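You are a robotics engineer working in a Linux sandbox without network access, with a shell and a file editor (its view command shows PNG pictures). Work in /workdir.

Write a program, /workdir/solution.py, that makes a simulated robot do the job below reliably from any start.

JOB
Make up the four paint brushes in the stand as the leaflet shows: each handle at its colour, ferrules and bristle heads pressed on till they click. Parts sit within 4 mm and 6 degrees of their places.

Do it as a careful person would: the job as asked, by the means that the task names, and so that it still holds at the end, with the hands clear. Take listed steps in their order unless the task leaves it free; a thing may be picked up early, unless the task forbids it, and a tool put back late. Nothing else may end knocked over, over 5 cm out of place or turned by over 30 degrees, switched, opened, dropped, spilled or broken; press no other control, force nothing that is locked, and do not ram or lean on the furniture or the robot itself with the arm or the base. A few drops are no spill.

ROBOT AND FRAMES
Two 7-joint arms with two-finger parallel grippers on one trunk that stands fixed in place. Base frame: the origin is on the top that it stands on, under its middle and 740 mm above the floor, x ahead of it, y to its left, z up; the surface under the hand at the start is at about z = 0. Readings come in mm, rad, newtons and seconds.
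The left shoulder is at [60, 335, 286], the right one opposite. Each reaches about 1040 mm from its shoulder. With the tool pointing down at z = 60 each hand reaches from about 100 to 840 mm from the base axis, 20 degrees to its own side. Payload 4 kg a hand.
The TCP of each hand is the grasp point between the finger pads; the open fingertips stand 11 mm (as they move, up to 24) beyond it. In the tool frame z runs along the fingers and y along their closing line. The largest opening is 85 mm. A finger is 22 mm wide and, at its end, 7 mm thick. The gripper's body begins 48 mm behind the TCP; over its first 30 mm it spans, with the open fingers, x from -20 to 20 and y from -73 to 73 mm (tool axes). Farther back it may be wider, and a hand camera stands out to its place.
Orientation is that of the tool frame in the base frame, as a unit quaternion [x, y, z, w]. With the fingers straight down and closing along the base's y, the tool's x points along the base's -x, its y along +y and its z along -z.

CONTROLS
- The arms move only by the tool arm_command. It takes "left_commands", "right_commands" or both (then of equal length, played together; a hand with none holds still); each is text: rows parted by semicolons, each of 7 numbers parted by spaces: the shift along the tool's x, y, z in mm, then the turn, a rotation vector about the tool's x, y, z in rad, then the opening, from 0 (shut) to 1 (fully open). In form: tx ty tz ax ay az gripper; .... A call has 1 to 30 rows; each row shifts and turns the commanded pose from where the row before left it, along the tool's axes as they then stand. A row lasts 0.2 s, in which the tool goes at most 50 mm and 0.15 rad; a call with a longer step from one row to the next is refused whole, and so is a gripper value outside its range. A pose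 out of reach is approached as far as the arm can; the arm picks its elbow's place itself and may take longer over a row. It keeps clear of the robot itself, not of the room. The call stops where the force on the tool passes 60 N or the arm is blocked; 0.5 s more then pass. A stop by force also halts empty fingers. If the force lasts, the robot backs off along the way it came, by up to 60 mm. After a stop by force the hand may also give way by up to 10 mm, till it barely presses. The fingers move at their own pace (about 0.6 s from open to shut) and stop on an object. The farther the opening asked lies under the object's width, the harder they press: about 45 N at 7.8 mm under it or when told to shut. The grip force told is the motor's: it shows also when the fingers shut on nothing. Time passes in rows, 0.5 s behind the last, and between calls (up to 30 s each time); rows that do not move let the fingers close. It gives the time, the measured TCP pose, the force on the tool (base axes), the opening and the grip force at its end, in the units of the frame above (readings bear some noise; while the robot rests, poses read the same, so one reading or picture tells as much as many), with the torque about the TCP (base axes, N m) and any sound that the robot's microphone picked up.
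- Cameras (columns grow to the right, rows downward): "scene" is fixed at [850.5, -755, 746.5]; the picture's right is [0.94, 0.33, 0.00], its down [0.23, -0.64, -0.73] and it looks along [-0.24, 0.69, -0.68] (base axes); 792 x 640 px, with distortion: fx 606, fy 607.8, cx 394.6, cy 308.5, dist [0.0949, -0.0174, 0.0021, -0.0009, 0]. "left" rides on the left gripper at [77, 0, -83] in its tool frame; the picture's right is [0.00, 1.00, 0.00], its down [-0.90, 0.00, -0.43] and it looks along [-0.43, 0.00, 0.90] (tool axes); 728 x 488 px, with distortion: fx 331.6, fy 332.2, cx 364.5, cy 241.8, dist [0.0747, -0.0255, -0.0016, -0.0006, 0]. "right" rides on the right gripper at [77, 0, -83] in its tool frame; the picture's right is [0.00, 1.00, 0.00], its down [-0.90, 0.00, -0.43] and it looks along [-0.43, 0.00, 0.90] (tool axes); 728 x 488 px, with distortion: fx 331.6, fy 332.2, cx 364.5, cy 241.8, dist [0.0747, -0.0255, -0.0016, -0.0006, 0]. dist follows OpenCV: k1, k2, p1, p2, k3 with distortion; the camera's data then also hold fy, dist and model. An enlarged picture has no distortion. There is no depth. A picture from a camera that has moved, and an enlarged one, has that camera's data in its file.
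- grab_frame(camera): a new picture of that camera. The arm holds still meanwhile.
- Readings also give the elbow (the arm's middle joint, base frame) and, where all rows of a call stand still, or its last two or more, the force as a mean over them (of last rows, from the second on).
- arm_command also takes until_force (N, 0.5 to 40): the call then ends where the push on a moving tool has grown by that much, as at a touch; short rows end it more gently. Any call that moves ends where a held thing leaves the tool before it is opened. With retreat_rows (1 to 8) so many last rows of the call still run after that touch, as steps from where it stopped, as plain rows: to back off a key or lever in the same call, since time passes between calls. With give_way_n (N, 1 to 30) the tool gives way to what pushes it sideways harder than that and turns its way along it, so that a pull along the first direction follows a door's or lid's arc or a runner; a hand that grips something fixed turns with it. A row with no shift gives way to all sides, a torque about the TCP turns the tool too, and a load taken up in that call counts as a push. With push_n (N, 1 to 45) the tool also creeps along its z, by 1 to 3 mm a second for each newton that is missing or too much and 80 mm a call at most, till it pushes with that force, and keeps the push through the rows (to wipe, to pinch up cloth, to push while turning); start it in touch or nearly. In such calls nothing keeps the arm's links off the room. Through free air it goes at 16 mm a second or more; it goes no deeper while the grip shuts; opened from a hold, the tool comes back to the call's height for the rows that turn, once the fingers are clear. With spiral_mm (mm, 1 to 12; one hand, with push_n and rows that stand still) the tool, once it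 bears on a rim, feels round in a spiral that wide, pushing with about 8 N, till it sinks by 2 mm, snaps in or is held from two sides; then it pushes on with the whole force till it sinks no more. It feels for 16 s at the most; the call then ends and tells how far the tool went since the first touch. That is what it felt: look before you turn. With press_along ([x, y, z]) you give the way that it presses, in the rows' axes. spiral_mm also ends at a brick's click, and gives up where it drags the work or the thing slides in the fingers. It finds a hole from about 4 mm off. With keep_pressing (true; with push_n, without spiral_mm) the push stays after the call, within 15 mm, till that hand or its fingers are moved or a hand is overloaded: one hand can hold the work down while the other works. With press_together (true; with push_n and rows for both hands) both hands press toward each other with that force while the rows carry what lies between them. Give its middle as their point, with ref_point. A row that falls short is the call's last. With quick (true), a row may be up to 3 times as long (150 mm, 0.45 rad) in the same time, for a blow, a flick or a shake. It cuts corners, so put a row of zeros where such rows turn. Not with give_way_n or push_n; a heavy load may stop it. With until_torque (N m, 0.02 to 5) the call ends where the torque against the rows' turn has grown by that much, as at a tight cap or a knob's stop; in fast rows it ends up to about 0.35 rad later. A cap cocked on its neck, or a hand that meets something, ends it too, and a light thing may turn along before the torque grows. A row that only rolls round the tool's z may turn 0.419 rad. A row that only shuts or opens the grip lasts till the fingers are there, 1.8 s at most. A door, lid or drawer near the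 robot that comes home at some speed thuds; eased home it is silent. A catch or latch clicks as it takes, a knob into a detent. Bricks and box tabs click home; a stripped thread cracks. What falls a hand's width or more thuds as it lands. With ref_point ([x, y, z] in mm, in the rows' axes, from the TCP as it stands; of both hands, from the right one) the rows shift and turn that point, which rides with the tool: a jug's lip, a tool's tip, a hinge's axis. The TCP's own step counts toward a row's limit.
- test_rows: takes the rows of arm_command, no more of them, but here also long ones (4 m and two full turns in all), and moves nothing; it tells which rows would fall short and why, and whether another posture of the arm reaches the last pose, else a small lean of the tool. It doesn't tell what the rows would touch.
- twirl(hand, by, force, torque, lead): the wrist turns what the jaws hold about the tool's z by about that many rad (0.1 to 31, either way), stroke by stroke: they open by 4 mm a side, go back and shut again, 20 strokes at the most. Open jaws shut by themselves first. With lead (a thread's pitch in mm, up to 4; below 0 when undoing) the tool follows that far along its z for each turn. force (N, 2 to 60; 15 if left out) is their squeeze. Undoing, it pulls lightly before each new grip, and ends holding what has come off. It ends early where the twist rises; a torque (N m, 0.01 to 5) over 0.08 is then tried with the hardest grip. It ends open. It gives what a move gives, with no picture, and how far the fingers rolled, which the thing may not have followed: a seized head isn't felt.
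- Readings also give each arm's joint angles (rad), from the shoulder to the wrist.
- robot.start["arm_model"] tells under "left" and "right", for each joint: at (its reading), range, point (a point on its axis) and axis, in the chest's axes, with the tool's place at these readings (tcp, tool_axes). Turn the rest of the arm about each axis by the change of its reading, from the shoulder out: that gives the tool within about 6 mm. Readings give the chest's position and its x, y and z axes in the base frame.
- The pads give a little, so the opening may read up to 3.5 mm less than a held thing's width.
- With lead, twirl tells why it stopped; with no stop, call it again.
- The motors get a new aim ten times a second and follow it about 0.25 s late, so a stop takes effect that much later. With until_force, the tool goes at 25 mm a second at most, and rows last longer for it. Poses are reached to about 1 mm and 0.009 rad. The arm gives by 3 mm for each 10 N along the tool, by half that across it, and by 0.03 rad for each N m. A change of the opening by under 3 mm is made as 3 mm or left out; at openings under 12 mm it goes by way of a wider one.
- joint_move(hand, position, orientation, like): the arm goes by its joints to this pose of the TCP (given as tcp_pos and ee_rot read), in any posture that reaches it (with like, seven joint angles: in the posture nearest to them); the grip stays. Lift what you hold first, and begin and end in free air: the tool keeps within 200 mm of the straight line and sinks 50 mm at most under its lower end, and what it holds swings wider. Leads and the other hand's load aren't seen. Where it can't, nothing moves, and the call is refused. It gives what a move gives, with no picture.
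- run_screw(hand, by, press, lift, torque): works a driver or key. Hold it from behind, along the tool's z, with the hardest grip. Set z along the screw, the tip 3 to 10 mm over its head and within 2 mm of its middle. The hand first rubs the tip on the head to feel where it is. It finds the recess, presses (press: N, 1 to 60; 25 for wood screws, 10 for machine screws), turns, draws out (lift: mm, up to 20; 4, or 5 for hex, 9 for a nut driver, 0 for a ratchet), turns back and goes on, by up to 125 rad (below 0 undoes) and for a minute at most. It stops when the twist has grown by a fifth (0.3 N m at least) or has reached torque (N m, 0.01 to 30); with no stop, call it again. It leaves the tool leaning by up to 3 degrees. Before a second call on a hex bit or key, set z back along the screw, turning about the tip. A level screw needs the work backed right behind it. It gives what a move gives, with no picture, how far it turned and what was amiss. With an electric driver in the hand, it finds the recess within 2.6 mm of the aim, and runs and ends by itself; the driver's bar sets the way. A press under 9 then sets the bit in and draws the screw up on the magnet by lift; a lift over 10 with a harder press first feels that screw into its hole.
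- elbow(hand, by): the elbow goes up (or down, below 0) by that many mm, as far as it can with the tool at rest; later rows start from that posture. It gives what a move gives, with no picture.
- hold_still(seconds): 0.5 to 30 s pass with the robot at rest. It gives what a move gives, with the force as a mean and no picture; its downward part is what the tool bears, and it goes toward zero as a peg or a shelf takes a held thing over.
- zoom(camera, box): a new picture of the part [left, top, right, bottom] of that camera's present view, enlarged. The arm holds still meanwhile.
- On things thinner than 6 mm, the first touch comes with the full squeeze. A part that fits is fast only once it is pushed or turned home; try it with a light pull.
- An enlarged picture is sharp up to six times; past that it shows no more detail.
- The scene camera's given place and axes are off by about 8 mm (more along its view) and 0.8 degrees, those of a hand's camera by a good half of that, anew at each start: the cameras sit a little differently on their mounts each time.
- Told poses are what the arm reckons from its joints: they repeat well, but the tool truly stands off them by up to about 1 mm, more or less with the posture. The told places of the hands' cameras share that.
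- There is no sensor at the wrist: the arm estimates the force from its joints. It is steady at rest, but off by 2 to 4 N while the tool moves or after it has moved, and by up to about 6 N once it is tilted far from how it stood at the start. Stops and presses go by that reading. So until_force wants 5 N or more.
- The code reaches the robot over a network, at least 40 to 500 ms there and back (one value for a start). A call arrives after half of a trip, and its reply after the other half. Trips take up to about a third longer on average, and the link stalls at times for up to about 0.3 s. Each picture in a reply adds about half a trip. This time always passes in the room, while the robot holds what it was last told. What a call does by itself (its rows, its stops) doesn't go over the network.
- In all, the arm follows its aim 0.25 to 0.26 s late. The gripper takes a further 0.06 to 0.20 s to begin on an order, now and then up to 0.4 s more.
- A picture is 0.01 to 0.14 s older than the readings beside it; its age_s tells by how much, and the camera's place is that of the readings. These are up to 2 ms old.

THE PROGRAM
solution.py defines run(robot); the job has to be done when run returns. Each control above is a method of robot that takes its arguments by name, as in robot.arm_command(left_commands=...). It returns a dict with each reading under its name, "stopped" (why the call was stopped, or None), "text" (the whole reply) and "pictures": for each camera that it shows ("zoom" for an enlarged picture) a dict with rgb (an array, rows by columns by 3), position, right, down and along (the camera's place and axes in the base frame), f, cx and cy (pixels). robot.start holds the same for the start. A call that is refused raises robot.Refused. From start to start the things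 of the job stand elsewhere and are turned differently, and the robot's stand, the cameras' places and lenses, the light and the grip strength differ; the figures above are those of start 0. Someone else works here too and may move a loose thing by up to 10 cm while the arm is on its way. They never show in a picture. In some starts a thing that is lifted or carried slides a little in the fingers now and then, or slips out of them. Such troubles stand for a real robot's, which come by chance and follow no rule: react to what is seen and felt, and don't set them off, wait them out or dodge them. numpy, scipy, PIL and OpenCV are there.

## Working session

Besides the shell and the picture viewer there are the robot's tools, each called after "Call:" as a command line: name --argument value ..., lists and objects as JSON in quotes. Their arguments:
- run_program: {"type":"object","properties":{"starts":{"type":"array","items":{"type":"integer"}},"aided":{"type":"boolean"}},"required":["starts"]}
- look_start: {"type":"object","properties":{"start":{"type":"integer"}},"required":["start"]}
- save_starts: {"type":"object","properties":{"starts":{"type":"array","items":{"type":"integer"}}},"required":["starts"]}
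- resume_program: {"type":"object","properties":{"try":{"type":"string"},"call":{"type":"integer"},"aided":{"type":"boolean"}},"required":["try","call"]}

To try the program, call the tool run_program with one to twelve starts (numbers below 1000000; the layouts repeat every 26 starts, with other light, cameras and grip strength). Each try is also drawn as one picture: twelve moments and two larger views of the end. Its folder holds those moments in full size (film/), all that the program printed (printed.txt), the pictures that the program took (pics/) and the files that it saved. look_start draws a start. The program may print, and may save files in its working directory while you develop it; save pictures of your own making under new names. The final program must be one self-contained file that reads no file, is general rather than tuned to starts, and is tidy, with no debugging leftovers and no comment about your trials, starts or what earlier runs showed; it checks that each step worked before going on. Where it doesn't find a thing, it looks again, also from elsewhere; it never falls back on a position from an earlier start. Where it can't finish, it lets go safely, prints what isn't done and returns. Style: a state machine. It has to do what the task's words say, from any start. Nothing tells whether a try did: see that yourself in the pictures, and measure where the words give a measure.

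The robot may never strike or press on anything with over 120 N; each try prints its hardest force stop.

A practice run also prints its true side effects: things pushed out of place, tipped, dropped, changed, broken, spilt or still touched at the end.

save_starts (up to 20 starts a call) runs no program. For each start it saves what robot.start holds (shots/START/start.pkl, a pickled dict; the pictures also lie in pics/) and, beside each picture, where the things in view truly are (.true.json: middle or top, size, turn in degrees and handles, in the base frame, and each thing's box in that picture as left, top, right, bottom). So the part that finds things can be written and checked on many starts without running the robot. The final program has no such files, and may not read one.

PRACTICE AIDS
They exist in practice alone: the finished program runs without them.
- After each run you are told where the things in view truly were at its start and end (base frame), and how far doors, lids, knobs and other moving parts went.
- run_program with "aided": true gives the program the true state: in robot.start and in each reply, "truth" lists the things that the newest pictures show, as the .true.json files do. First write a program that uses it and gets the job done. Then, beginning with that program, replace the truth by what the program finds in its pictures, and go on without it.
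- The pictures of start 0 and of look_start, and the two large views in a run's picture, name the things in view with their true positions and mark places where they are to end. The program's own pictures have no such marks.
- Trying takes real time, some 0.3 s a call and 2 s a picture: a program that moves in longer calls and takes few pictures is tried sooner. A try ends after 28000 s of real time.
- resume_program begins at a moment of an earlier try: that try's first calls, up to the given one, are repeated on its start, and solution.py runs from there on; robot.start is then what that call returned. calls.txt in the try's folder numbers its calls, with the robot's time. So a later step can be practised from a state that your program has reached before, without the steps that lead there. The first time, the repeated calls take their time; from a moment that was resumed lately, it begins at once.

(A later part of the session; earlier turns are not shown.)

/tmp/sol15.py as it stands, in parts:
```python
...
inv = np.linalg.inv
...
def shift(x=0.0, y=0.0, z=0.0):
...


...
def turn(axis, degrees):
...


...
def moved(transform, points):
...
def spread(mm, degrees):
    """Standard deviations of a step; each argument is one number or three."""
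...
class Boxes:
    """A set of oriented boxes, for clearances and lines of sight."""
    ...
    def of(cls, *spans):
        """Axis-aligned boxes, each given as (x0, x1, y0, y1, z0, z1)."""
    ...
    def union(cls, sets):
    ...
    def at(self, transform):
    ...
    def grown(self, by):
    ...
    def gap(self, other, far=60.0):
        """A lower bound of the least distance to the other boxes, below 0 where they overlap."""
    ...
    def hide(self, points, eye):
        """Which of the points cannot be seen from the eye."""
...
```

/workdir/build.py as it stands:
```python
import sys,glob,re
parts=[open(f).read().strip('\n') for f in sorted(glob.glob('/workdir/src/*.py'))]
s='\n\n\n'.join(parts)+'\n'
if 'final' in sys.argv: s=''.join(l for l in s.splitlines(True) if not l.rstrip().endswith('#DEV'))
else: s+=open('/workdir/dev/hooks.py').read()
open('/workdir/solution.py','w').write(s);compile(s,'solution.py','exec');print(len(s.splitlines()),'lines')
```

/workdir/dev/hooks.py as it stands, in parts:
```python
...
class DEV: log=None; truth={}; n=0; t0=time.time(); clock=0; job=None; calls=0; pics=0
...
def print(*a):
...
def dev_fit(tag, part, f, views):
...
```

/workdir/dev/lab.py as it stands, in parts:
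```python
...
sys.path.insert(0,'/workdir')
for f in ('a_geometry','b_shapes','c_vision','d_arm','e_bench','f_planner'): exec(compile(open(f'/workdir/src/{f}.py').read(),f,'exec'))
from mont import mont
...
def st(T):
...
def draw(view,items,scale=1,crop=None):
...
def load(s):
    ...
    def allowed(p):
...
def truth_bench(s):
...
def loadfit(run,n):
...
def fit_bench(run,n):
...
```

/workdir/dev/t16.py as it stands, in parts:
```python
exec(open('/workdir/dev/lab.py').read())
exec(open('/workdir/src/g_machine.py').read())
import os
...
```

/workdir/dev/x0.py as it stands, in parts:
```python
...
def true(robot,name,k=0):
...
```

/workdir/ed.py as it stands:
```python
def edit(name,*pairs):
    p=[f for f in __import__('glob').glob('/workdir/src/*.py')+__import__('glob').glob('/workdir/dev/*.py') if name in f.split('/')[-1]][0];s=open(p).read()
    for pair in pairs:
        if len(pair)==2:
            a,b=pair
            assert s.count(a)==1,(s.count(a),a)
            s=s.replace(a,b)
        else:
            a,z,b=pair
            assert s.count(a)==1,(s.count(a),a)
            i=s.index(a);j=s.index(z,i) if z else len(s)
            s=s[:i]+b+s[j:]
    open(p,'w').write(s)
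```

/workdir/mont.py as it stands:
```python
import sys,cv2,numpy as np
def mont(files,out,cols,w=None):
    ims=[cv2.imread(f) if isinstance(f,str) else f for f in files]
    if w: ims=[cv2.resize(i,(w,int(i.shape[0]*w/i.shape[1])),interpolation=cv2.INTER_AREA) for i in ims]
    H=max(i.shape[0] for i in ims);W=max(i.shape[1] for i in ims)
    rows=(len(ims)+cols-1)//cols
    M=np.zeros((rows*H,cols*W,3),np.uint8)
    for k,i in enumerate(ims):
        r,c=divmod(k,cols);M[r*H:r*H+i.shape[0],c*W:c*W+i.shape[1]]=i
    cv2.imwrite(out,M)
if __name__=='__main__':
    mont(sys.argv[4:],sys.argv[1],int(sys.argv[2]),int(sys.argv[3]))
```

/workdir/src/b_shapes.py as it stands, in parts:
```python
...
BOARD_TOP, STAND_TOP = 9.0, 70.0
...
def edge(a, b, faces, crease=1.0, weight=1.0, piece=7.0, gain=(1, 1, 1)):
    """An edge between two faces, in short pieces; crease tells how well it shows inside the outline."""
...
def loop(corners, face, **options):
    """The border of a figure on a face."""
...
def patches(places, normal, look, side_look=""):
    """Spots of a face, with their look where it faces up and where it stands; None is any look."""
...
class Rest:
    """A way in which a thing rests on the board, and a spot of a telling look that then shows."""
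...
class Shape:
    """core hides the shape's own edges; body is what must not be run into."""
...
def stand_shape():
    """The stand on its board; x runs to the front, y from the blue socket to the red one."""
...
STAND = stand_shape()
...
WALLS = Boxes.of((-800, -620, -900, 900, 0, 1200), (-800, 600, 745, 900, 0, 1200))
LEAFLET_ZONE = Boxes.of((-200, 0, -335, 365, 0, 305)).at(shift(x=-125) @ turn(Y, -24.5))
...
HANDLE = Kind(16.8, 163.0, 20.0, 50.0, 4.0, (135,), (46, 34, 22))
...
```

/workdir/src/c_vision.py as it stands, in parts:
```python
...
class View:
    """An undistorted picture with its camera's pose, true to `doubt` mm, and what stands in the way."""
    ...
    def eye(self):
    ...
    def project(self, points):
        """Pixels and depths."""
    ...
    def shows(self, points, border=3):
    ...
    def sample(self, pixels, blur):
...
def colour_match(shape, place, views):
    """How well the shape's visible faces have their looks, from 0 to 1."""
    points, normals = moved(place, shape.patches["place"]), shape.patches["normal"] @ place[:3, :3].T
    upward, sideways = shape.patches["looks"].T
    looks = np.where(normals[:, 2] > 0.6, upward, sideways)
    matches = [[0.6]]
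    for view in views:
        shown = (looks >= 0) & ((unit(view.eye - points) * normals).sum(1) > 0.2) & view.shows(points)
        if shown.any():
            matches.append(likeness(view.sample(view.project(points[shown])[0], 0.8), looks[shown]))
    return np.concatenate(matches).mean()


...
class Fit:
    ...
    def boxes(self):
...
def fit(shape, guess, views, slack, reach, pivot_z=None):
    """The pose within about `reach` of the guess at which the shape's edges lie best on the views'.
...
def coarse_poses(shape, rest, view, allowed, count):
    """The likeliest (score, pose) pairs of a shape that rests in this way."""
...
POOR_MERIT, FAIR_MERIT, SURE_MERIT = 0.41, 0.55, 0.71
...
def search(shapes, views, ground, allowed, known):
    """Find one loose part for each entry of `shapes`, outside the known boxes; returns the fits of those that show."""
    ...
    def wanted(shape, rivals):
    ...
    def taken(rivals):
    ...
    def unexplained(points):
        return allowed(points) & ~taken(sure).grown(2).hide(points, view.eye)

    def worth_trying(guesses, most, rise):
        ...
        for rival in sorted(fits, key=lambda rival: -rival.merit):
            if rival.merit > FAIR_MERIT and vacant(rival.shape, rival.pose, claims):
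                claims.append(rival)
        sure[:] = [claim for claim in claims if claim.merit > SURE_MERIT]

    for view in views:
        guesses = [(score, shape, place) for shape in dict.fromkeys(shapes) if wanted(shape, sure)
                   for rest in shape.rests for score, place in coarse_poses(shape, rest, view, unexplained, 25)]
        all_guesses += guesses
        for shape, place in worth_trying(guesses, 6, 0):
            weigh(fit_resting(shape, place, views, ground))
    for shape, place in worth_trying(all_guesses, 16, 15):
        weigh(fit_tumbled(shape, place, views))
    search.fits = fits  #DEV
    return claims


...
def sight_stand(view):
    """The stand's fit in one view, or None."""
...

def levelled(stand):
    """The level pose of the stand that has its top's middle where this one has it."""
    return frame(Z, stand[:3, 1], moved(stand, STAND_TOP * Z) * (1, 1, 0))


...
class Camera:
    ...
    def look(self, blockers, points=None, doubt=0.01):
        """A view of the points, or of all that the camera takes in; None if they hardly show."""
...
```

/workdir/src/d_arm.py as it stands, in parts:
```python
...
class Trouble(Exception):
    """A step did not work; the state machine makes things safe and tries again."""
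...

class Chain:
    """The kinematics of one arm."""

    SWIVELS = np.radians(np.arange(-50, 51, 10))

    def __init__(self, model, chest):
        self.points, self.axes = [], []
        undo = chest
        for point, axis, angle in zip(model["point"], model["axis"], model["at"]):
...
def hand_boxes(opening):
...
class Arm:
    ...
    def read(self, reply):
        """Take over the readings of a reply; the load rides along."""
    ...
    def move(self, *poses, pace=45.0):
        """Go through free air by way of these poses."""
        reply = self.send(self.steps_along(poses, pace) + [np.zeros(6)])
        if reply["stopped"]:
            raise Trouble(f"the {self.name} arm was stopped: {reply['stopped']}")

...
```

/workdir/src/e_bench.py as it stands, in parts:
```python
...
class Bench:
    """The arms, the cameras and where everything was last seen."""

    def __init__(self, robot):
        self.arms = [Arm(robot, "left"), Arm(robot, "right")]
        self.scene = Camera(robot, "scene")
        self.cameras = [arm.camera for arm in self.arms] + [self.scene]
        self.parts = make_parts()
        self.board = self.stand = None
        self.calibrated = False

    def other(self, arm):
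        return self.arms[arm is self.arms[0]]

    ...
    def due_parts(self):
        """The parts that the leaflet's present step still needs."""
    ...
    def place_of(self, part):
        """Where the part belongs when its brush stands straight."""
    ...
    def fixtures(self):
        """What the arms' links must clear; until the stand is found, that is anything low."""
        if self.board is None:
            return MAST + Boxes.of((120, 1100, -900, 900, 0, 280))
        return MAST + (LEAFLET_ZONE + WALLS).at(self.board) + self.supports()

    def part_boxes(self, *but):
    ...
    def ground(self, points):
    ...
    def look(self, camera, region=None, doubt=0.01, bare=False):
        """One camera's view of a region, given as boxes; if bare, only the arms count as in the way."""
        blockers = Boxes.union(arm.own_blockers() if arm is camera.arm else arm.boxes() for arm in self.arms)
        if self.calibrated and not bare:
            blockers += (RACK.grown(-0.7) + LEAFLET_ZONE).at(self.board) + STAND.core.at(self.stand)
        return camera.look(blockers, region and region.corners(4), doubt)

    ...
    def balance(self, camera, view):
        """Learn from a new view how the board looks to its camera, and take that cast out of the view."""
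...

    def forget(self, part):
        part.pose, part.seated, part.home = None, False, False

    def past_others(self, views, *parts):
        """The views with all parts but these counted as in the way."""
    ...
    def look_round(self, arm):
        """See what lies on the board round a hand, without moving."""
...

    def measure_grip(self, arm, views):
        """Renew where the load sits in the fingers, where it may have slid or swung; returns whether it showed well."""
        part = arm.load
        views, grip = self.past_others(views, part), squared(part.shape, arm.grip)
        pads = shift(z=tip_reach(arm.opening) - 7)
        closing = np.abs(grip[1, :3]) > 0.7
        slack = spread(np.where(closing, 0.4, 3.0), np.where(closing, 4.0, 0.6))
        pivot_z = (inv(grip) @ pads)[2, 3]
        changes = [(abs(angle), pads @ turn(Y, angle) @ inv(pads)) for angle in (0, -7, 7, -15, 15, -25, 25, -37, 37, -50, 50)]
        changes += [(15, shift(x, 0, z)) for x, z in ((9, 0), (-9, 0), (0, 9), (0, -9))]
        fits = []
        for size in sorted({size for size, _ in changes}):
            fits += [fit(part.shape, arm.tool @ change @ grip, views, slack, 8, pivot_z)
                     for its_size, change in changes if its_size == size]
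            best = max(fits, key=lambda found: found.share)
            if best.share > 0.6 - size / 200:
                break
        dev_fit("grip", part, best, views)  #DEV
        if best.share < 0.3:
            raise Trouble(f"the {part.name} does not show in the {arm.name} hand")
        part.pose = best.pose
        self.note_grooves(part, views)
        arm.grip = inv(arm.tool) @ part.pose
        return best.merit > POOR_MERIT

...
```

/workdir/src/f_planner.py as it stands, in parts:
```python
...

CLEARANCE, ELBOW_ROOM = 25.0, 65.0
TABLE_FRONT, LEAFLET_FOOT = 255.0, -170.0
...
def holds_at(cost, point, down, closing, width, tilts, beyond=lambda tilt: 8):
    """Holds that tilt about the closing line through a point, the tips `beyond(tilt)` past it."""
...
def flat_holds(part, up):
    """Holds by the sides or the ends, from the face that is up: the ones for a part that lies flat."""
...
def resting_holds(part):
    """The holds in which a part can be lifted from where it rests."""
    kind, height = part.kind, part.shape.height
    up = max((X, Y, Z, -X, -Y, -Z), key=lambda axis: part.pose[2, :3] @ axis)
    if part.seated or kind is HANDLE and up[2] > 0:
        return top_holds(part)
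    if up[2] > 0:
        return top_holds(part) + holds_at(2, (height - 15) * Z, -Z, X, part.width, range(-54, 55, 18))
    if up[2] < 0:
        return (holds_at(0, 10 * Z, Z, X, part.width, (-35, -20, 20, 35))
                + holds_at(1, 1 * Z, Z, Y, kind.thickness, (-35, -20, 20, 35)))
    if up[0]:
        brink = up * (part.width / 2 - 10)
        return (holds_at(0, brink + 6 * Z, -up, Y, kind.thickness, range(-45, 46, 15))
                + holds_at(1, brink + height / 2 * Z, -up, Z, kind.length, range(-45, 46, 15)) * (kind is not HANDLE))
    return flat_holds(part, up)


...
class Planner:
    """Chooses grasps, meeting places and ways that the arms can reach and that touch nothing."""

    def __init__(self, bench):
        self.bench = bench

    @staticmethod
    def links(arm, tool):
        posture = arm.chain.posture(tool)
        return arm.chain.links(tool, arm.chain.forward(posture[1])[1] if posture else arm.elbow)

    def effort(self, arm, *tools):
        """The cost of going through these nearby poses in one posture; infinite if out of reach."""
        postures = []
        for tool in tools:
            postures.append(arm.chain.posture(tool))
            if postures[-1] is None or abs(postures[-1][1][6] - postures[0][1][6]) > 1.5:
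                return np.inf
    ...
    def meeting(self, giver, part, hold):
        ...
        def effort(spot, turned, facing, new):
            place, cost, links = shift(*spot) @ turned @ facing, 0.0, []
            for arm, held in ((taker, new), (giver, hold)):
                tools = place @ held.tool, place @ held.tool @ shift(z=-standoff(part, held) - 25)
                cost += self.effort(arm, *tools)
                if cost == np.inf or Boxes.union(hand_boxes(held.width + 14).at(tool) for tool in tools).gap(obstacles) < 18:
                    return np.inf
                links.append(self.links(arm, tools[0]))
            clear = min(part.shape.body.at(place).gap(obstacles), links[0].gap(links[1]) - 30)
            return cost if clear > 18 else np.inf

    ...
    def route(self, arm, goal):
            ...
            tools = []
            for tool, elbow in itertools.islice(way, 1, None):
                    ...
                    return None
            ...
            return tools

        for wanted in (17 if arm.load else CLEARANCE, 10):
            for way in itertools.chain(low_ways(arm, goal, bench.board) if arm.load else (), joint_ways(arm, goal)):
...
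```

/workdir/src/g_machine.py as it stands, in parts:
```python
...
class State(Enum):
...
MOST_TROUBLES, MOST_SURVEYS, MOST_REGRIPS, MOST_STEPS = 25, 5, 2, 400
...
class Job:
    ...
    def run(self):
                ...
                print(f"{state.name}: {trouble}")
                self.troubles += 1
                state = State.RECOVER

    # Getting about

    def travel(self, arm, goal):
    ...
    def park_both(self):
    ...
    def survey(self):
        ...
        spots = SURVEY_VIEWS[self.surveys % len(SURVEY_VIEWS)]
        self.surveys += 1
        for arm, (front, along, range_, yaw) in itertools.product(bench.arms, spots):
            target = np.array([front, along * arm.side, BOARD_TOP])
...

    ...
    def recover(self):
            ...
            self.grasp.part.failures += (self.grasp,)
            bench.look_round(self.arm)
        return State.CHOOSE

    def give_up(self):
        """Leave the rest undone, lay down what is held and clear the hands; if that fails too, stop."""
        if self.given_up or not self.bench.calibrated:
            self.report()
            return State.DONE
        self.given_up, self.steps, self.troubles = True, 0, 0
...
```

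View /workdir/m1.png

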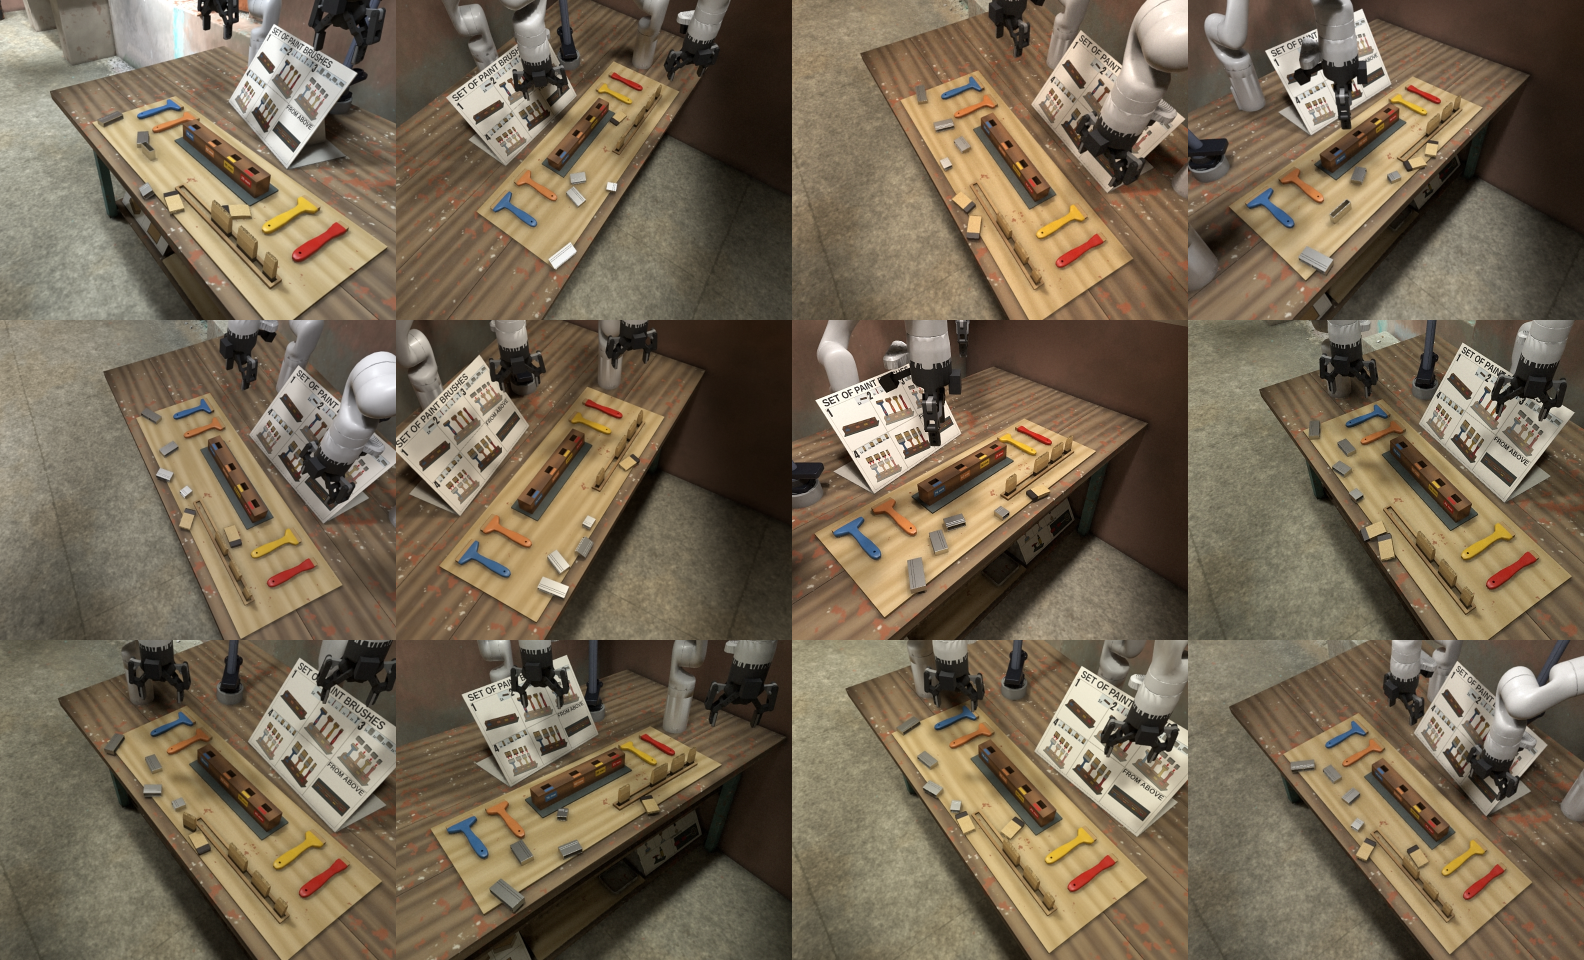

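```bash
cd /workdir && cat > /tmp/e1.py <<'E'
from ed import edit
edit('b_shapes',
('''    "hole": ((-1.7, 0.0, -0.1), (0.4, 0.3, 0.3)),
''','''    "hole": ((-1.7, 0.0, -0.1), (0.4, 0.3, 0.3)),
    "paper": ((0.3, -0.08, -0.21), (0.3, 0.05, 0.06)),
'''),
('''def handle_shape(colour, width):''','''def leaflet_shape():
    """The leaflet's sheet, which leans back from the origin at the middle of its lower edge."""
    lean = turn(Y, LEAFLET_LEAN)
    corners = moved(lean, [(0, -210, 0), (0, 210, 0), (0, 210, 292), (0, -210, 292)])
    margins = moved(lean, list(itertools.product([0], (-202, 202), range(15, 280, 30))))
    rest = Rest(np.eye(4), moved(lean, 8 * Z), "paper", np.arange(0, 360, 1.5))
    return Shape(loop(corners, lean[:3, 0], piece=20), patches(margins, lean[:3, 0], "paper"), Boxes.of(),
                 Boxes.of((-200, 0, -214, 214, 0, 296)).at(lean), [rest])


def handle_shape(colour, width):'''),
('BOARD_TOP, STAND_TOP = 9.0, 70.0','BOARD_TOP, STAND_TOP, LEAFLET_LEAN = 9.0, 70.0, -24.5'),
('STAND = stand_shape()\n','STAND, LEAFLET = stand_shape(), leaflet_shape()\n'),
('turn(Y, -24.5))','turn(Y, LEAFLET_LEAN))'),
)
E
PYTHONPATH=. python /tmp/e1.py; cat > dev/t27.py <<'E'
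exec(open('/workdir/dev/lab.py').read())
ims=[]
for s in map(int,sys.argv[1:]):
    b=truth_bench(s);start=b.scene.robot.start;c=b.scene
    p=dict(start['pictures'][c.name]);K=np.array([[p['f'],0,p['cx']],[0,p.get('fy',p['f']),p['cy']],[0,0,1]]);K2=K.copy();K2[1,1]=p['f']
    p['rgb']=cv2.undistort(p['rgb'],K,np.array(p['dist']),None,K2)
    bl=Boxes.union(a.boxes() for a in b.arms)
    v=View(p,c.pose,bl,c.tint);b.balance(c,v);F=sight_stand(v)
    if not F: print(s,'nostand');continue
    F=fit(STAND,F.pose,[v],spread(12,1),8,70)
    v=View(p,b.stand@inv(F.pose)@v.pose,bl,c.tint)
    t=[t for f in glob.glob(f'shots/{s}/pics/*.true.json') for t in json.load(open(f))['things'] if t['name']=='brush leaflet'][0]
    T=shift(*t['centre'][:2])@turn(Z,t['yaw']-90)@shift(x=96.5)
    pts=moved(T,LEAFLET.patches['place']);col=np.median(v.sample(v.project(pts[v.shows(pts)])[0],.8),0)
    t0=time.time()
    ok=lambda P:(np.abs(moved(inv(b.board),P)[:,:2]-(-175,10))<(70,150)).all(1)
    G=coarse_poses(LEAFLET,LEAFLET.rests[0],v,ok,4)
    fs=[fit(LEAFLET,g,[v],spread((8,8,2),(.3,1,2)),14) for _,g in G]
    if not fs: print(s,'none',col);continue
    f=max(fs,key=lambda f:f.matched)
    print(s,'%.1fs'%(time.time()-t0),col,'sc %.2f m %.2f sh %.2f f %.2f c %.2f seen %d'%(G[0][0],f.merit,f.share,f.firmness,f.colour,f.seen),st(inv(T)@f.pose).round(1))
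    ims.append(draw(v,[(LEAFLET,f.pose,(0,255,0))],2,390))
mont(ims[:12],'m1.png',4)
E
python dev/t27.py $(seq 0 25)
```

```text
0 0.3s [ 0.06 -0.1  -0.22] sc 0.61 m 0.00 sh 0.00 f 0.00 c 0.00 seen 0 [ -52.5   83.9   -0.    -0.    -0.  -158.5]
1 0.4s [ 0.12 -0.1  -0.25] sc 0.63 m 0.77 sh 0.82 f 0.55 c 0.94 seen 1137 [-1.5 -1.2  2.7 -0.3 -5.4  0.4]
2 0.3s [ 0.23 -0.09 -0.22] sc 0.65 m 0.81 sh 0.83 f 0.63 c 0.96 seen 1061 [-3.   0.4  0.7  0.7 -3.2 -0.7]
3 0.3s [ 0.05 -0.09 -0.24] sc 0.62 m 0.81 sh 0.87 f 0.62 c 0.94 seen 933 [-1.3  0.3  2.8 -0.4 -4.7  0.6]
4 0.3s [ 0.28 -0.1  -0.22] sc 0.61 m 0.00 sh 0.00 f 0.00 c 0.00 seen 0 [ -46.   -71.4   -0.    -0.    -0.  -154. ]
5 0.4s [ 0.18 -0.09 -0.23] sc 0.69 m 0.82 sh 0.87 f 0.64 c 0.96 seen 1116 [-1.2 -0.5  3.2 -0.5 -4.4  0.5]
6 0.4s [ 0.2  -0.1  -0.23] sc 0.65 m 0.77 sh 0.80 f 0.55 c 0.94 seen 1171 [-3.   1.2 -0.2  0.8 -3.6 -0.8]
7 0.3s [ 0.39 -0.11 -0.24] sc 0.60 m 0.00 sh 0.00 f 0.00 c 0.00 seen 0 [ -5.1 -94.9  -0.    0.    0.  144. ]
8 0.5s [ 0.33 -0.11 -0.25] sc 0.67 m 0.84 sh 0.90 f 0.72 c 0.90 seen 1118 [ 2.3  1.6  8.9 -0.  -5.3 -0.4]
9 0.4s [ 0.23 -0.1  -0.23] sc 0.65 m 0.81 sh 0.86 f 0.65 c 0.94 seen 1163 [-1.8 -0.6  3.6 -0.4 -5.   0.5]
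10 0.4s [ 0.04 -0.1  -0.23] sc 0.70 m 0.78 sh 0.86 f 0.55 c 0.94 seen 1129 [-2.8  1.5  2.2  0.4 -5.1 -0.6]
11 0.4s [ 0.19 -0.09 -0.23] sc 0.69 m 0.81 sh 0.88 f 0.67 c 0.89 seen 1048 [-2.1 -0.3  3.5 -0.4 -4.6  0.3]
12 0.4s [ 0.05 -0.09 -0.23] sc 0.63 m 0.80 sh 0.86 f 0.58 c 0.96 seen 967 [-1.1 -1.1  2.6 -0.5 -4.8 -0.1]
13 0.3s [ 0.15 -0.1  -0.23] sc 0.68 m 0.90 sh 0.91 f 0.81 c 0.97 seen 1111 [ 4.6 -5.7  9.1 -0.1 -5.2 -0.1]
14 0.4s [ 0.31 -0.1  -0.23] sc 0.64 m 0.82 sh 0.85 f 0.66 c 0.96 seen 1151 [-0.4  0.1  4.3 -0.3 -4.9  0.3]
15 0.4s [ 0.29 -0.1  -0.24] sc 0.66 m 0.83 sh 0.91 f 0.68 c 0.89 seen 1000 [-3.7 -0.7  2.5 -0.5 -4.9  1. ]
16 0.5s [ 0.13 -0.1  -0.23] sc 0.68 m 0.84 sh 0.87 f 0.68 c 0.97 seen 1145 [-0.4  0.2  4.4  0.3 -4.8 -0.3]
17 0.4s [ 0.07 -0.09 -0.21] sc 0.67 m 0.74 sh 0.82 f 0.48 c 0.93 seen 1165 [-1.6 -0.2  2.9  0.4 -4.7 -0.5]
18 0.3s [ 0.16 -0.09 -0.22] sc 0.73 m 0.86 sh 0.89 f 0.71 c 0.97 seen 1004 [-0.3 -0.2  4.8  0.3 -4.8  0.1]
19 0.4s [ 0.19 -0.09 -0.22] sc 0.68 m 0.80 sh 0.84 f 0.59 c 0.96 seen 1193 [-1.3  0.3  3.2  0.3 -4.6 -0.5]
20 0.4s [ 0.04 -0.08 -0.23] sc 0.61 m 0.00 sh 0.00 f 0.00 c 0.00 seen 0 [-65.6  52.1   0.    0.    0.  152. ]
21 0.4s [ 0.04 -0.1  -0.23] sc 0.69 m 0.81 sh 0.88 f 0.64 c 0.91 seen 1079 [-0.8  0.2  4.1  0.3 -4.9 -0.2]
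22 0.4s [ 0.27 -0.09 -0.22] sc 0.77 m 0.77 sh 0.86 f 0.50 c 0.96 seen 1131 [-4.9  1.8  1.3  0.4 -5.  -0.9]
23 0.4s [ 0.17 -0.08 -0.21] sc 0.70 m 0.82 sh 0.86 f 0.62 c 0.97 seen 1162 [-1.5  0.2  4.   0.3 -5.2 -0.3]
24 0.4s [-0.01 -0.08 -0.21] sc 0.72 m 0.84 sh 0.87 f 0.70 c 0.95 seen 1214 [ 3.2 -4.6  8.6 -0.1 -5.3 -0.3]
25 0.4s [ 0.22 -0.09 -0.21] sc 0.61 m 0.84 sh 0.86 f 0.69 c 0.97 seen 1021 [ 4.3 -8.7 10.4  0.  -5.  -0.2]
```

View /workdir/m1.png

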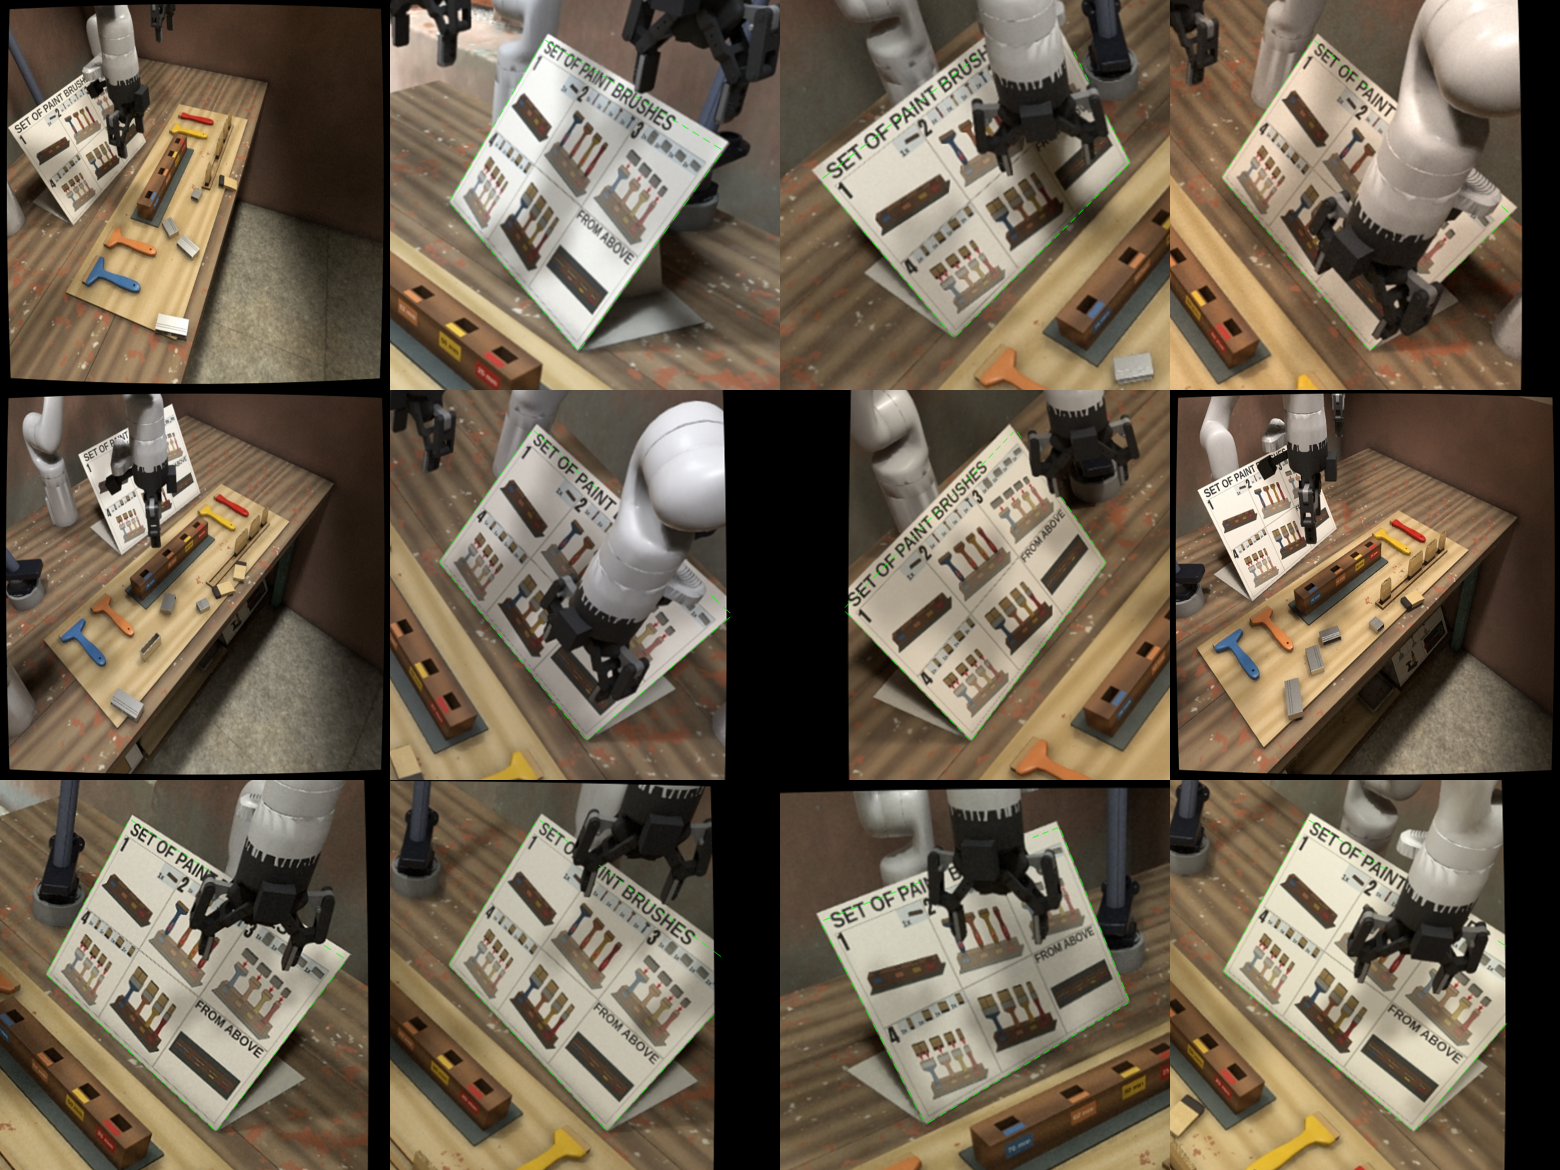

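```bash
cd /workdir && cat > /tmp/e1.py <<'E'
from ed import edit
edit('b_shapes',
('((0.3, -0.08, -0.21), (0.3, 0.05, 0.06))','((0.18, -0.09, -0.22), (0.3, 0.05, 0.06))'),
('''    lean = turn(Y, LEAFLET_LEAN)
''','def handle_shape','''    lean = turn(Y, LEAFLET_LEAN)
    corners = moved(lean, [(0, -210, 3), (0, 210, 3), (0, 210, 302), (0, -210, 302)])
    margins = moved(lean, list(itertools.product([0], (-202, 202), range(15, 290, 30))))
    rest = Rest(np.eye(4), moved(lean, 10 * Z), "paper", np.arange(-24, 25, 1.5))
    return Shape(loop(corners, lean[:3, 0], piece=20), patches(margins, lean[:3, 0], "paper"), Boxes.of(),
                 Boxes.of((-200, 6, -216, 216, 0, 308)).at(lean), [rest])


'''),
('70.0, -24.5','70.0, -30.0'),
)
edit('t27',("LEAFLET.rests[0],v,ok","replace(LEAFLET.rests[0],pose=b.board),v,ok"),("spread((8,8,2),(.3,1,2))","spread((8,8,1),(.2,.5,2))"))
E
PYTHONPATH=. python /tmp/e1.py; python dev/t27.py $(seq 0 25); python - <<'E'
exec(open('/workdir/dev/lab.py').read())
R=[]
for s in sorted(int(d.split('/')[-1]) for d in glob.glob('shots/*')):
    th=[t for f in glob.glob(f'shots/{s}/pics/*.true.json') for t in json.load(open(f))['things']]
    g=lambda n:[shift(*t['centre'][:2])@turn(Z,t['yaw']-90) for t in th if t['name']==n][0]
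    T=inv(g('brush stand'))@g('brush leaflet')@shift(x=96.5);c=LEAFLET.body.at(T).corners()
    q=moved(inv(shift(x=-125)@turn(Y,-30)),c);R.append(np.r_[st(T)[[0,1,5]],q.max(0),q.min(0)])
print(np.min(R,0),np.max(R,0))
E
```

```text
0 0.2s [ 0.15 -0.1  -0.22] sc 0.57 m 0.87 sh 0.90 f 0.77 c 0.95 seen 934 [ 3.7 -3.1  5.7 -0.1 -0.1 -0.3]
1 0.3s [ 0.27 -0.1  -0.25] sc 0.85 m 0.90 sh 0.91 f 0.82 c 0.96 seen 1122 [ 2.9  3.3  4.1 -0.1 -0.1  0.2]
2 0.2s [ 0.3  -0.09 -0.22] sc 0.75 m 0.88 sh 0.89 f 0.80 c 0.96 seen 1079 [ 1.7 -0.3  4.2  0.1 -1.  -0.7]
3 0.2s [ 0.17 -0.09 -0.24] sc 0.70 m 0.81 sh 0.86 f 0.61 c 0.97 seen 962 [-0.4  0.2 -1.2 -0.4  0.8  0.7]
4 0.2s [ 0.37 -0.11 -0.22] sc 0.74 m 0.83 sh 0.89 f 0.66 c 0.94 seen 1009 [-2.   1.7 -1.6  0.5  0.3 -0.9]
5 0.3s [ 0.26 -0.1  -0.24] sc 0.80 m 0.83 sh 0.86 f 0.67 c 0.97 seen 1131 [-0.1 -0.4 -0.6 -0.4  1.   0.6]
6 0.2s [ 0.25 -0.1  -0.24] sc 0.81 m 0.86 sh 0.88 f 0.79 c 0.91 seen 1168 [ 2.2 -0.4  4.7  0.1 -1.  -0.6]
7 0.2s [ 0.45 -0.12 -0.25] sc 0.65 m 0.83 sh 0.92 f 0.76 c 0.81 seen 922 [ 2.1 -1.6  4.3 -0.   0.1  0.3]
8 0.3s [ 0.4  -0.11 -0.25] sc 0.71 m 0.86 sh 0.91 f 0.78 c 0.91 seen 1151 [ 2.7  0.6  5.2 -0.1 -0.1 -0.2]
9 0.3s [ 0.29 -0.11 -0.24] sc 0.70 m 0.89 sh 0.90 f 0.80 c 0.96 seen 1121 [ 1.8  0.6  4.4 -0.2 -0.2  0.4]
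10 0.3s [ 0.26 -0.1  -0.24] sc 0.82 m 0.87 sh 0.91 f 0.74 c 0.95 seen 1124 [ 3.7 -2.5  4.7 -0.   0.  -0.2]
11 0.2s [ 0.27 -0.11 -0.24] sc 0.71 m 0.85 sh 0.89 f 0.77 c 0.90 seen 1081 [ 1.9  0.3  4.5 -0.2 -0.2  0.1]
12 0.2s [ 0.23 -0.1  -0.23] sc 0.75 m 0.86 sh 0.85 f 0.75 c 0.97 seen 1004 [ 0.2 -1.2  2.7 -0.1 -1.   0.3]
13 0.2s [ 0.28 -0.1  -0.23] sc 0.81 m 0.90 sh 0.91 f 0.81 c 0.97 seen 1106 [ 4.7 -4.3  5.6 -0.1  0.2 -0.3]
14 0.3s [ 0.36 -0.11 -0.24] sc 0.70 m 0.82 sh 0.84 f 0.71 c 0.90 seen 1145 [-2.2 -3.  -4.  -0.6  1.1  0.6]
15 0.3s [ 0.31 -0.1  -0.24] sc 0.74 m 0.83 sh 0.91 f 0.70 c 0.89 seen 1011 [ 1.5  1.6  4.8 -0.1 -0.   0.6]
16 0.3s [ 0.27 -0.1  -0.23] sc 0.81 m 0.89 sh 0.90 f 0.80 c 0.97 seen 1160 [ 2.3 -0.6  4.4  0.1 -0.  -0.3]
17 0.2s [ 0.14 -0.11 -0.22] sc 0.80 m 0.88 sh 0.88 f 0.78 c 0.96 seen 1183 [ 1.8 -0.8  4.1  0.2 -0.7 -0.6]
18 0.2s [ 0.26 -0.09 -0.23] sc 0.81 m 0.89 sh 0.90 f 0.80 c 0.97 seen 997 [ 1.9 -0.2  3.6  0.1 -0.4  0. ]
19 0.3s [ 0.29 -0.1  -0.23] sc 0.84 m 0.91 sh 0.91 f 0.84 c 0.97 seen 1205 [ 2.9 -2.6  5.4  0.   0.  -0.3]
20 0.2s [ 0.19 -0.11 -0.24] sc 0.59 m 0.81 sh 0.89 f 0.67 c 0.87 seen 653 [-0.1  2.5  1.6  0.2 -0.   0.1]
21 0.2s [ 0.19 -0.11 -0.23] sc 0.79 m 0.87 sh 0.89 f 0.75 c 0.96 seen 1094 [ 1.9 -0.5  3.4  0.1 -0.2 -0.2]
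22 0.3s [ 0.41 -0.1  -0.23] sc 0.83 m 0.85 sh 0.92 f 0.69 c 0.94 seen 1141 [ 3.3 -2.2  3.8  0.   0.4 -0.2]
23 0.2s [ 0.23 -0.1  -0.22] sc 0.84 m 0.84 sh 0.87 f 0.69 c 0.97 seen 1180 [-3.7  4.5 -3.2  0.5  0.2 -0.5]
24 0.2s [ 0.23 -0.1  -0.22] sc 0.87 m 0.89 sh 0.92 f 0.78 c 0.97 seen 1229 [ 3.5 -3.7  5.2 -0.   0.2 -0.4]
25 0.2s [ 0.36 -0.1  -0.22] sc 0.84 m 0.89 sh 0.90 f 0.82 c 0.96 seen 1055 [ 2.7 -3.3  4.7  0.1  0.1 -0.4]Traceback (most recent call last):
  File "<stdin>", line 6, in <module>
  File "<stdin>", line 5, in <lambda>
IndexError: list index out of range
```

```bash
cd /workdir && cp -r src src_v25 && cat > /tmp/e1.py <<'E'
from ed import edit
edit('b_shapes',
('((0.18, -0.09, -0.22), (0.3, 0.05, 0.06))','((0.27, -0.1, -0.23), (0.3, 0.05, 0.06))'),
('''    lean = turn(Y, LEAFLET_LEAN)
''','def handle_shape','''    lean = turn(Y, -30)
    corners = moved(lean, [(0, -210, 7), (0, 210, 7), (0, 210, 304), (0, -210, 304)])
    margins = moved(lean, list(itertools.product([0], (-202, 202), range(20, 295, 30))))
    rest = Rest(np.eye(4), moved(lean, 14 * Z), "paper", np.arange(-24, 25, 1.5))
    return Shape(loop(corners, lean[:3, 0], piece=20), patches(margins, lean[:3, 0], "paper"), Boxes.of(),
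                 Boxes.of((-200, 10, -218, 218, 0, 312)).at(lean), [rest])


'''),
('BOARD_TOP, STAND_TOP, LEAFLET_LEAN = 9.0, 70.0, -30.0','BOARD_TOP, STAND_TOP = 9.0, 70.0'),
('turn(Y, LEAFLET_LEAN))','turn(Y, -24.5))'),
)
edit('c_vision',
('''        return allowed(points) & ~taken(sure).grown(2).hide(points, view.eye)
''','''        return allowed(points) & (ground(points) >= storey) & ~taken(sure).grown(2).hide(points, view.eye)
'''),
('''    for view in views:
        guesses = [(score''','''        all_guesses +=''','''    for storey, view in itertools.product((0, STAND_TOP - BOARD_TOP), views):
        rests = [(shape, replace(rest, pose=shift(z=storey) @ rest.pose))
                 for shape in dict.fromkeys(shapes) if wanted(shape, sure) for rest in shape.rests]
        guesses = [(score, shape, place) for shape, rest in rests
                   for score, place in coarse_poses(shape, rest, view, unexplained, 25)]
'''),
('''def levelled(stand):''','''def sight_leaflet(view, board):
    """The fit of the leaflet behind the board, or None."""
    def behind(points):
        return (np.abs(moved(inv(board), points)[:, :2] - (-200, 0)) < (90, 250)).all(1)

    guesses = coarse_poses(LEAFLET, replace(LEAFLET.rests[0], pose=board), view, behind, 4)
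    fits = [fit(LEAFLET, guess, [view], spread((8, 8, 1), (0.2, 0.5, 2)), 14) for _, guess in guesses]
    fits = [found for found in fits if found.merit > SURE_MERIT and found.seen > 600]
    return max(fits, key=lambda found: found.matched, default=None)


def levelled(stand):'''),
)
edit('d_arm',
('''class Chain:''','''class Bump(Trouble):
    """An arm was stopped where the way should have been free."""


class Chain:'''),
('raise Trouble(f"the {self.name} arm was stopped','raise Bump(f"the {self.name} arm was stopped'),
)
edit('e_bench',
('''    """The arms, the cameras and where everything was last seen."""
''','''    """The arms, the cameras and where everything was last seen.

    leaflet is the room to leave for the leaflet, in the board's frame: wherever it may be, until it is located.
    """
'''),
('''        self.calibrated = False

''','''        self.leaflet = LEAFLET_ZONE
        self.calibrated = False

'''),
('(LEAFLET_ZONE + WALLS)','(self.leaflet + WALLS)'),
('+ LEAFLET_ZONE).at','+ self.leaflet).at'),
('''    def forget(self, part):''','''    def locate_leaflet(self):
        view = self.look(self.scene, LEAFLET_ZONE.at(self.board).grown(40), bare=True)
        if found := view and sight_leaflet(view, self.board):
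            self.leaflet = found.boxes().at(inv(self.board))
            dev_fit("leaflet", None, found, [view])  #DEV

    def forget(self, part):'''),
('''    def measure_grip(self, arm, views):''','''    def look_in_place(self, part):
        """See whether a lost part has dropped into its own place."""
        guess = self.place_of(part) @ shift(z=part.kind.entered / 2)
        views = self.past_others(self.views(part.shape.body.at(guess).grown(14), count=3), part)
        found = fit(part.shape, guess, views, spread((1, 1, 4), 2.5), 8, pivot_z=45 - part.level)
        dev_fit("inplace", part, found, views)  #DEV
        if found.merit > FAIR_MERIT:
            part.pose, part.seated = found.pose, True

    def measure_grip(self, arm, views):'''),
)
edit('f_planner',
('''        return (holds_at(0, brink''','''    return flat_holds(part, up)''','''        by_faces = holds_at(0, brink + 6 * Z, -up, Y, kind.thickness, range(-45, 46, 15))
        if kind is HANDLE:
            return by_faces
        return by_faces + holds_at(1, brink + height / 2 * Z, -up, Z, kind.length, range(-45, 46, 15))
'''),
('''that the arms can reach and that touch nothing."""

    def __init__(self, bench):
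        self.bench = bench
''','''that the arms can reach and that touch nothing.

    berth is the room that a hand with a load keeps round it.
    """

    def __init__(self, bench):
        self.bench = bench
        self.berth = 18.0
'''),
('''                if cost == np.inf or Boxes.union(hand_boxes(held.width + 14).at(tool) for tool in tools).gap(obstacles) < 18:
''','''                hand = hand_boxes(held.width + 14)
                if cost == np.inf or any(hand.at(tool).gap(obstacles) < self.berth for tool in tools):
'''),
('return cost if clear > 18 else','return cost if clear > self.berth else'),
('(17 if arm.load else CLEARANCE, 10)','(self.berth - 1 if arm.load else max(self.berth, CLEARANCE), 10)'),
('CLEARANCE, ELBOW_ROOM = 25.0, 65.0','CLEARANCE, WIDE_BERTH, ELBOW_ROOM = 25.0, 55.0, 65.0'),
)
edit('g_machine',
('''                self.troubles += 1
''','''                self.troubles += 1
                if isinstance(trouble, Bump):
                    self.troubles += MOST_TROUBLES // 3
                    self.planner.berth = WIDE_BERTH
'''),
('''        self.surveys += 1
''','''        if self.surveys:
            self.park_both()
            bench.locate_leaflet()
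        self.surveys += 1
'''),
('''            bench.look_round(self.arm)
        return State.CHOOSE
''','''            bench.look_round(self.arm)
            if self.part.pose is None and self.part in bench.due_parts():
                self.park_both()
                bench.look_in_place(self.part)
                if self.part.seated:
                    return State.REGRIP
        return State.CHOOSE
'''),
)
E
PYTHONPATH=. python /tmp/e1.py; python build.py; grep -l "search(" dev/t*.py; cat dev/t22.py dev/t25.py
```

```text
2363 lines
dev/t19.py
dev/t20.py
dev/t6.py
dev/t8.py
exec(open('/workdir/dev/lab.py').read())
def lv(f):
    p=json.load(open(f[:-3]+'json'));p['rgb']=cv2.imread(f)[...,::-1].copy()
    return View(p,Camera.told_pose(p),Boxes.of(),np.array([5.1,.14,.31]))
B=shift(472,72)@turn(Z,-45)
for s,ns in ((30,(75,77,78)),(34,(72,73,74))):
    V=[lv(f'runs/018_start{s}/pics/{n:03d}_zoom.png') for n in ns];F=Fit(STAND,B)
    for reach in (30,8):
        F=fit(STAND,F.pose,V,spread(12,1),reach,STAND_TOP)
        print(s,reach,'s%.2f f%.2f c%.2f seen %d'%(F.share,F.firmness,F.colour,F.seen),st(inv(B@shift(z=70))@F.pose@shift(z=70)).round(1).tolist())
for n in (12,46,48,60,65,72):
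    v=lv(f'runs/018_start34/pics/{n:03d}_zoom.png');sp=moved(B,list(itertools.product((-75,65,90),range(-200,201,20),[9])));sp=sp[v.shows(sp)]
    print(n,np.median(v.sample(v.project(sp)[0],2),0))
import re,glob,sys,numpy as np,collections
np.set_printoptions(precision=2,suppress=True,linewidth=200)
D=collections.defaultdict(list);odd=[]
for pat in sys.argv[1:]:
  for f in glob.glob(f'/workdir/runs/{pat}/log.txt'):
    st=''
    for l in open(f):
        if l.startswith('=='): st=l.split()[1]
        m=re.match(r'\s+fit (\d+) (\w+) .* (\w+) merit (\S+) share (\S+) firm (\S+) col (\S+) seen (\d+) at \[.*\] err \[(.*)\]',l)
        if m:
            e=np.linalg.norm(np.array(m[9].split(),float));D[st,m[2],m[3]].append([*map(float,m.groups()[3:8]),e])
            if e>3.5 and m[2] in('grip','seated'): odd.append((f.split('/')[-2],st,l.strip()[:150]))
for k,v in sorted(D.items()):
    v=np.array(v)
    if k[1] in('grip','seated'): print(k,len(v),'merit',np.percentile(v[:,0],(0,5,50)),'share',np.percentile(v[:,1],(0,5,50)),'firm',np.percentile(v[:,2],(0,5,50)),'err',np.percentile(v[:,5],(50,95,100)))
for o in odd[:25]: print(*o)
```

```bash
cd /workdir && cat > dev/t28.py <<'E'
exec(open('/workdir/dev/lab.py').read())
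import re
for pat in sys.argv[1:]:
  for f in sorted(glob.glob(f'runs/{pat}/log.txt')):
    run=f.split('/')[1];L=open(f).read().split('\n')
    ns=[int(l.split()[1]) for l,m in zip(L,L[1:]) if ' found ' in l and l.startswith('   fit') and ' found ' not in m]
    for n in ns[:1]+ns[1:][-2:]:
        d=loadfit(run,n);b=fit_bench(run,n);t0=time.time()
        shapes=list(dict.fromkeys(p.shape for p in b.parts))
        known=b.part_boxes()
        search(shapes,d['V'],b.ground,b.on_table,known)
        F=[x for x in search.fits if x.boxes().gap(known)>-4];out=[]
        for top in (0,1):
            G=[x for x in F if (x.boxes().corners()[:,2].min()>45)==top]
            if G:
                x=max(G,key=lambda x:x.merit);out.append('%.2f %s %s'%(x.merit,next(p.name for p in b.parts if p.shape is x.shape),moved(inv(b.board)@x.pose,Z*x.shape.height/2).round().astype(int).tolist()))
        print(run,n,len(d['V']),'%.0fs'%(time.time()-t0),*out,sep=' | ',flush=True)
E
(timeout 560 python dev/t28.py '025_*' > o1.txt 2>&1 &) ; timeout 560 python dev/t28.py '024_*' '023_*' > o2.txt 2>&1; sleep 5; cat o1.txt o2.txt
```

```text
025_start1008 | 14 | 5 | 172s | 0.56 medium ferrule [6, -139, 23] | 0.44 medium ferrule [-19, -96, 97]
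025_start1008 | 55 | 2 | 38s | 0.65 narrow head [164, 350, 59] | 0.45 wide ferrule [-9, 159, 103]
025_start1008 | 68 | 2 | 59s | 0.61 medium head [-89, -59, 20] | 0.51 double ferrule [11, 31, 110]
025_start1019 | 14 | 5 | 166s | 0.53 wide ferrule [-127, 106, 33] | 0.42 narrow ferrule [10, -126, 64]
025_start1019 | 104 | 2 | 48s | 0.57 medium head [-33, 142, 41] | 0.41 medium head [-7, 19, 104]
025_start1019 | 106 | 2 | 39s | 0.52 first twin head [163, 61, 53] | 0.46 first twin head [29, 53, 104]
024_start1019 | 14 | 5 | 188s | 0.59 narrow ferrule [-141, -163, 14] | 0.32 narrow head [26, 13, 104]
024_start1028 | 14 | 5 | 201s | 0.56 narrow ferrule [-128, -8, 19] | 0.45 medium ferrule [-17, 57, 97]
024_start1028 | 69 | 2 | 66s | 0.60 narrow head [-39, -186, 15] | 0.49 double ferrule [17, 38, 111]
```

```bash
cd /workdir && pkill -f t28.py; python build.py && sed -i 's/^DROPS=0/DROPS=0.12/' solution.py && grep -n "^DROPS\|^FAULTS" solution.py
```

```text
2363 lines
2329:DROPS=0.12
2340:FAULTS=0
2349:FAULTS2=0
```

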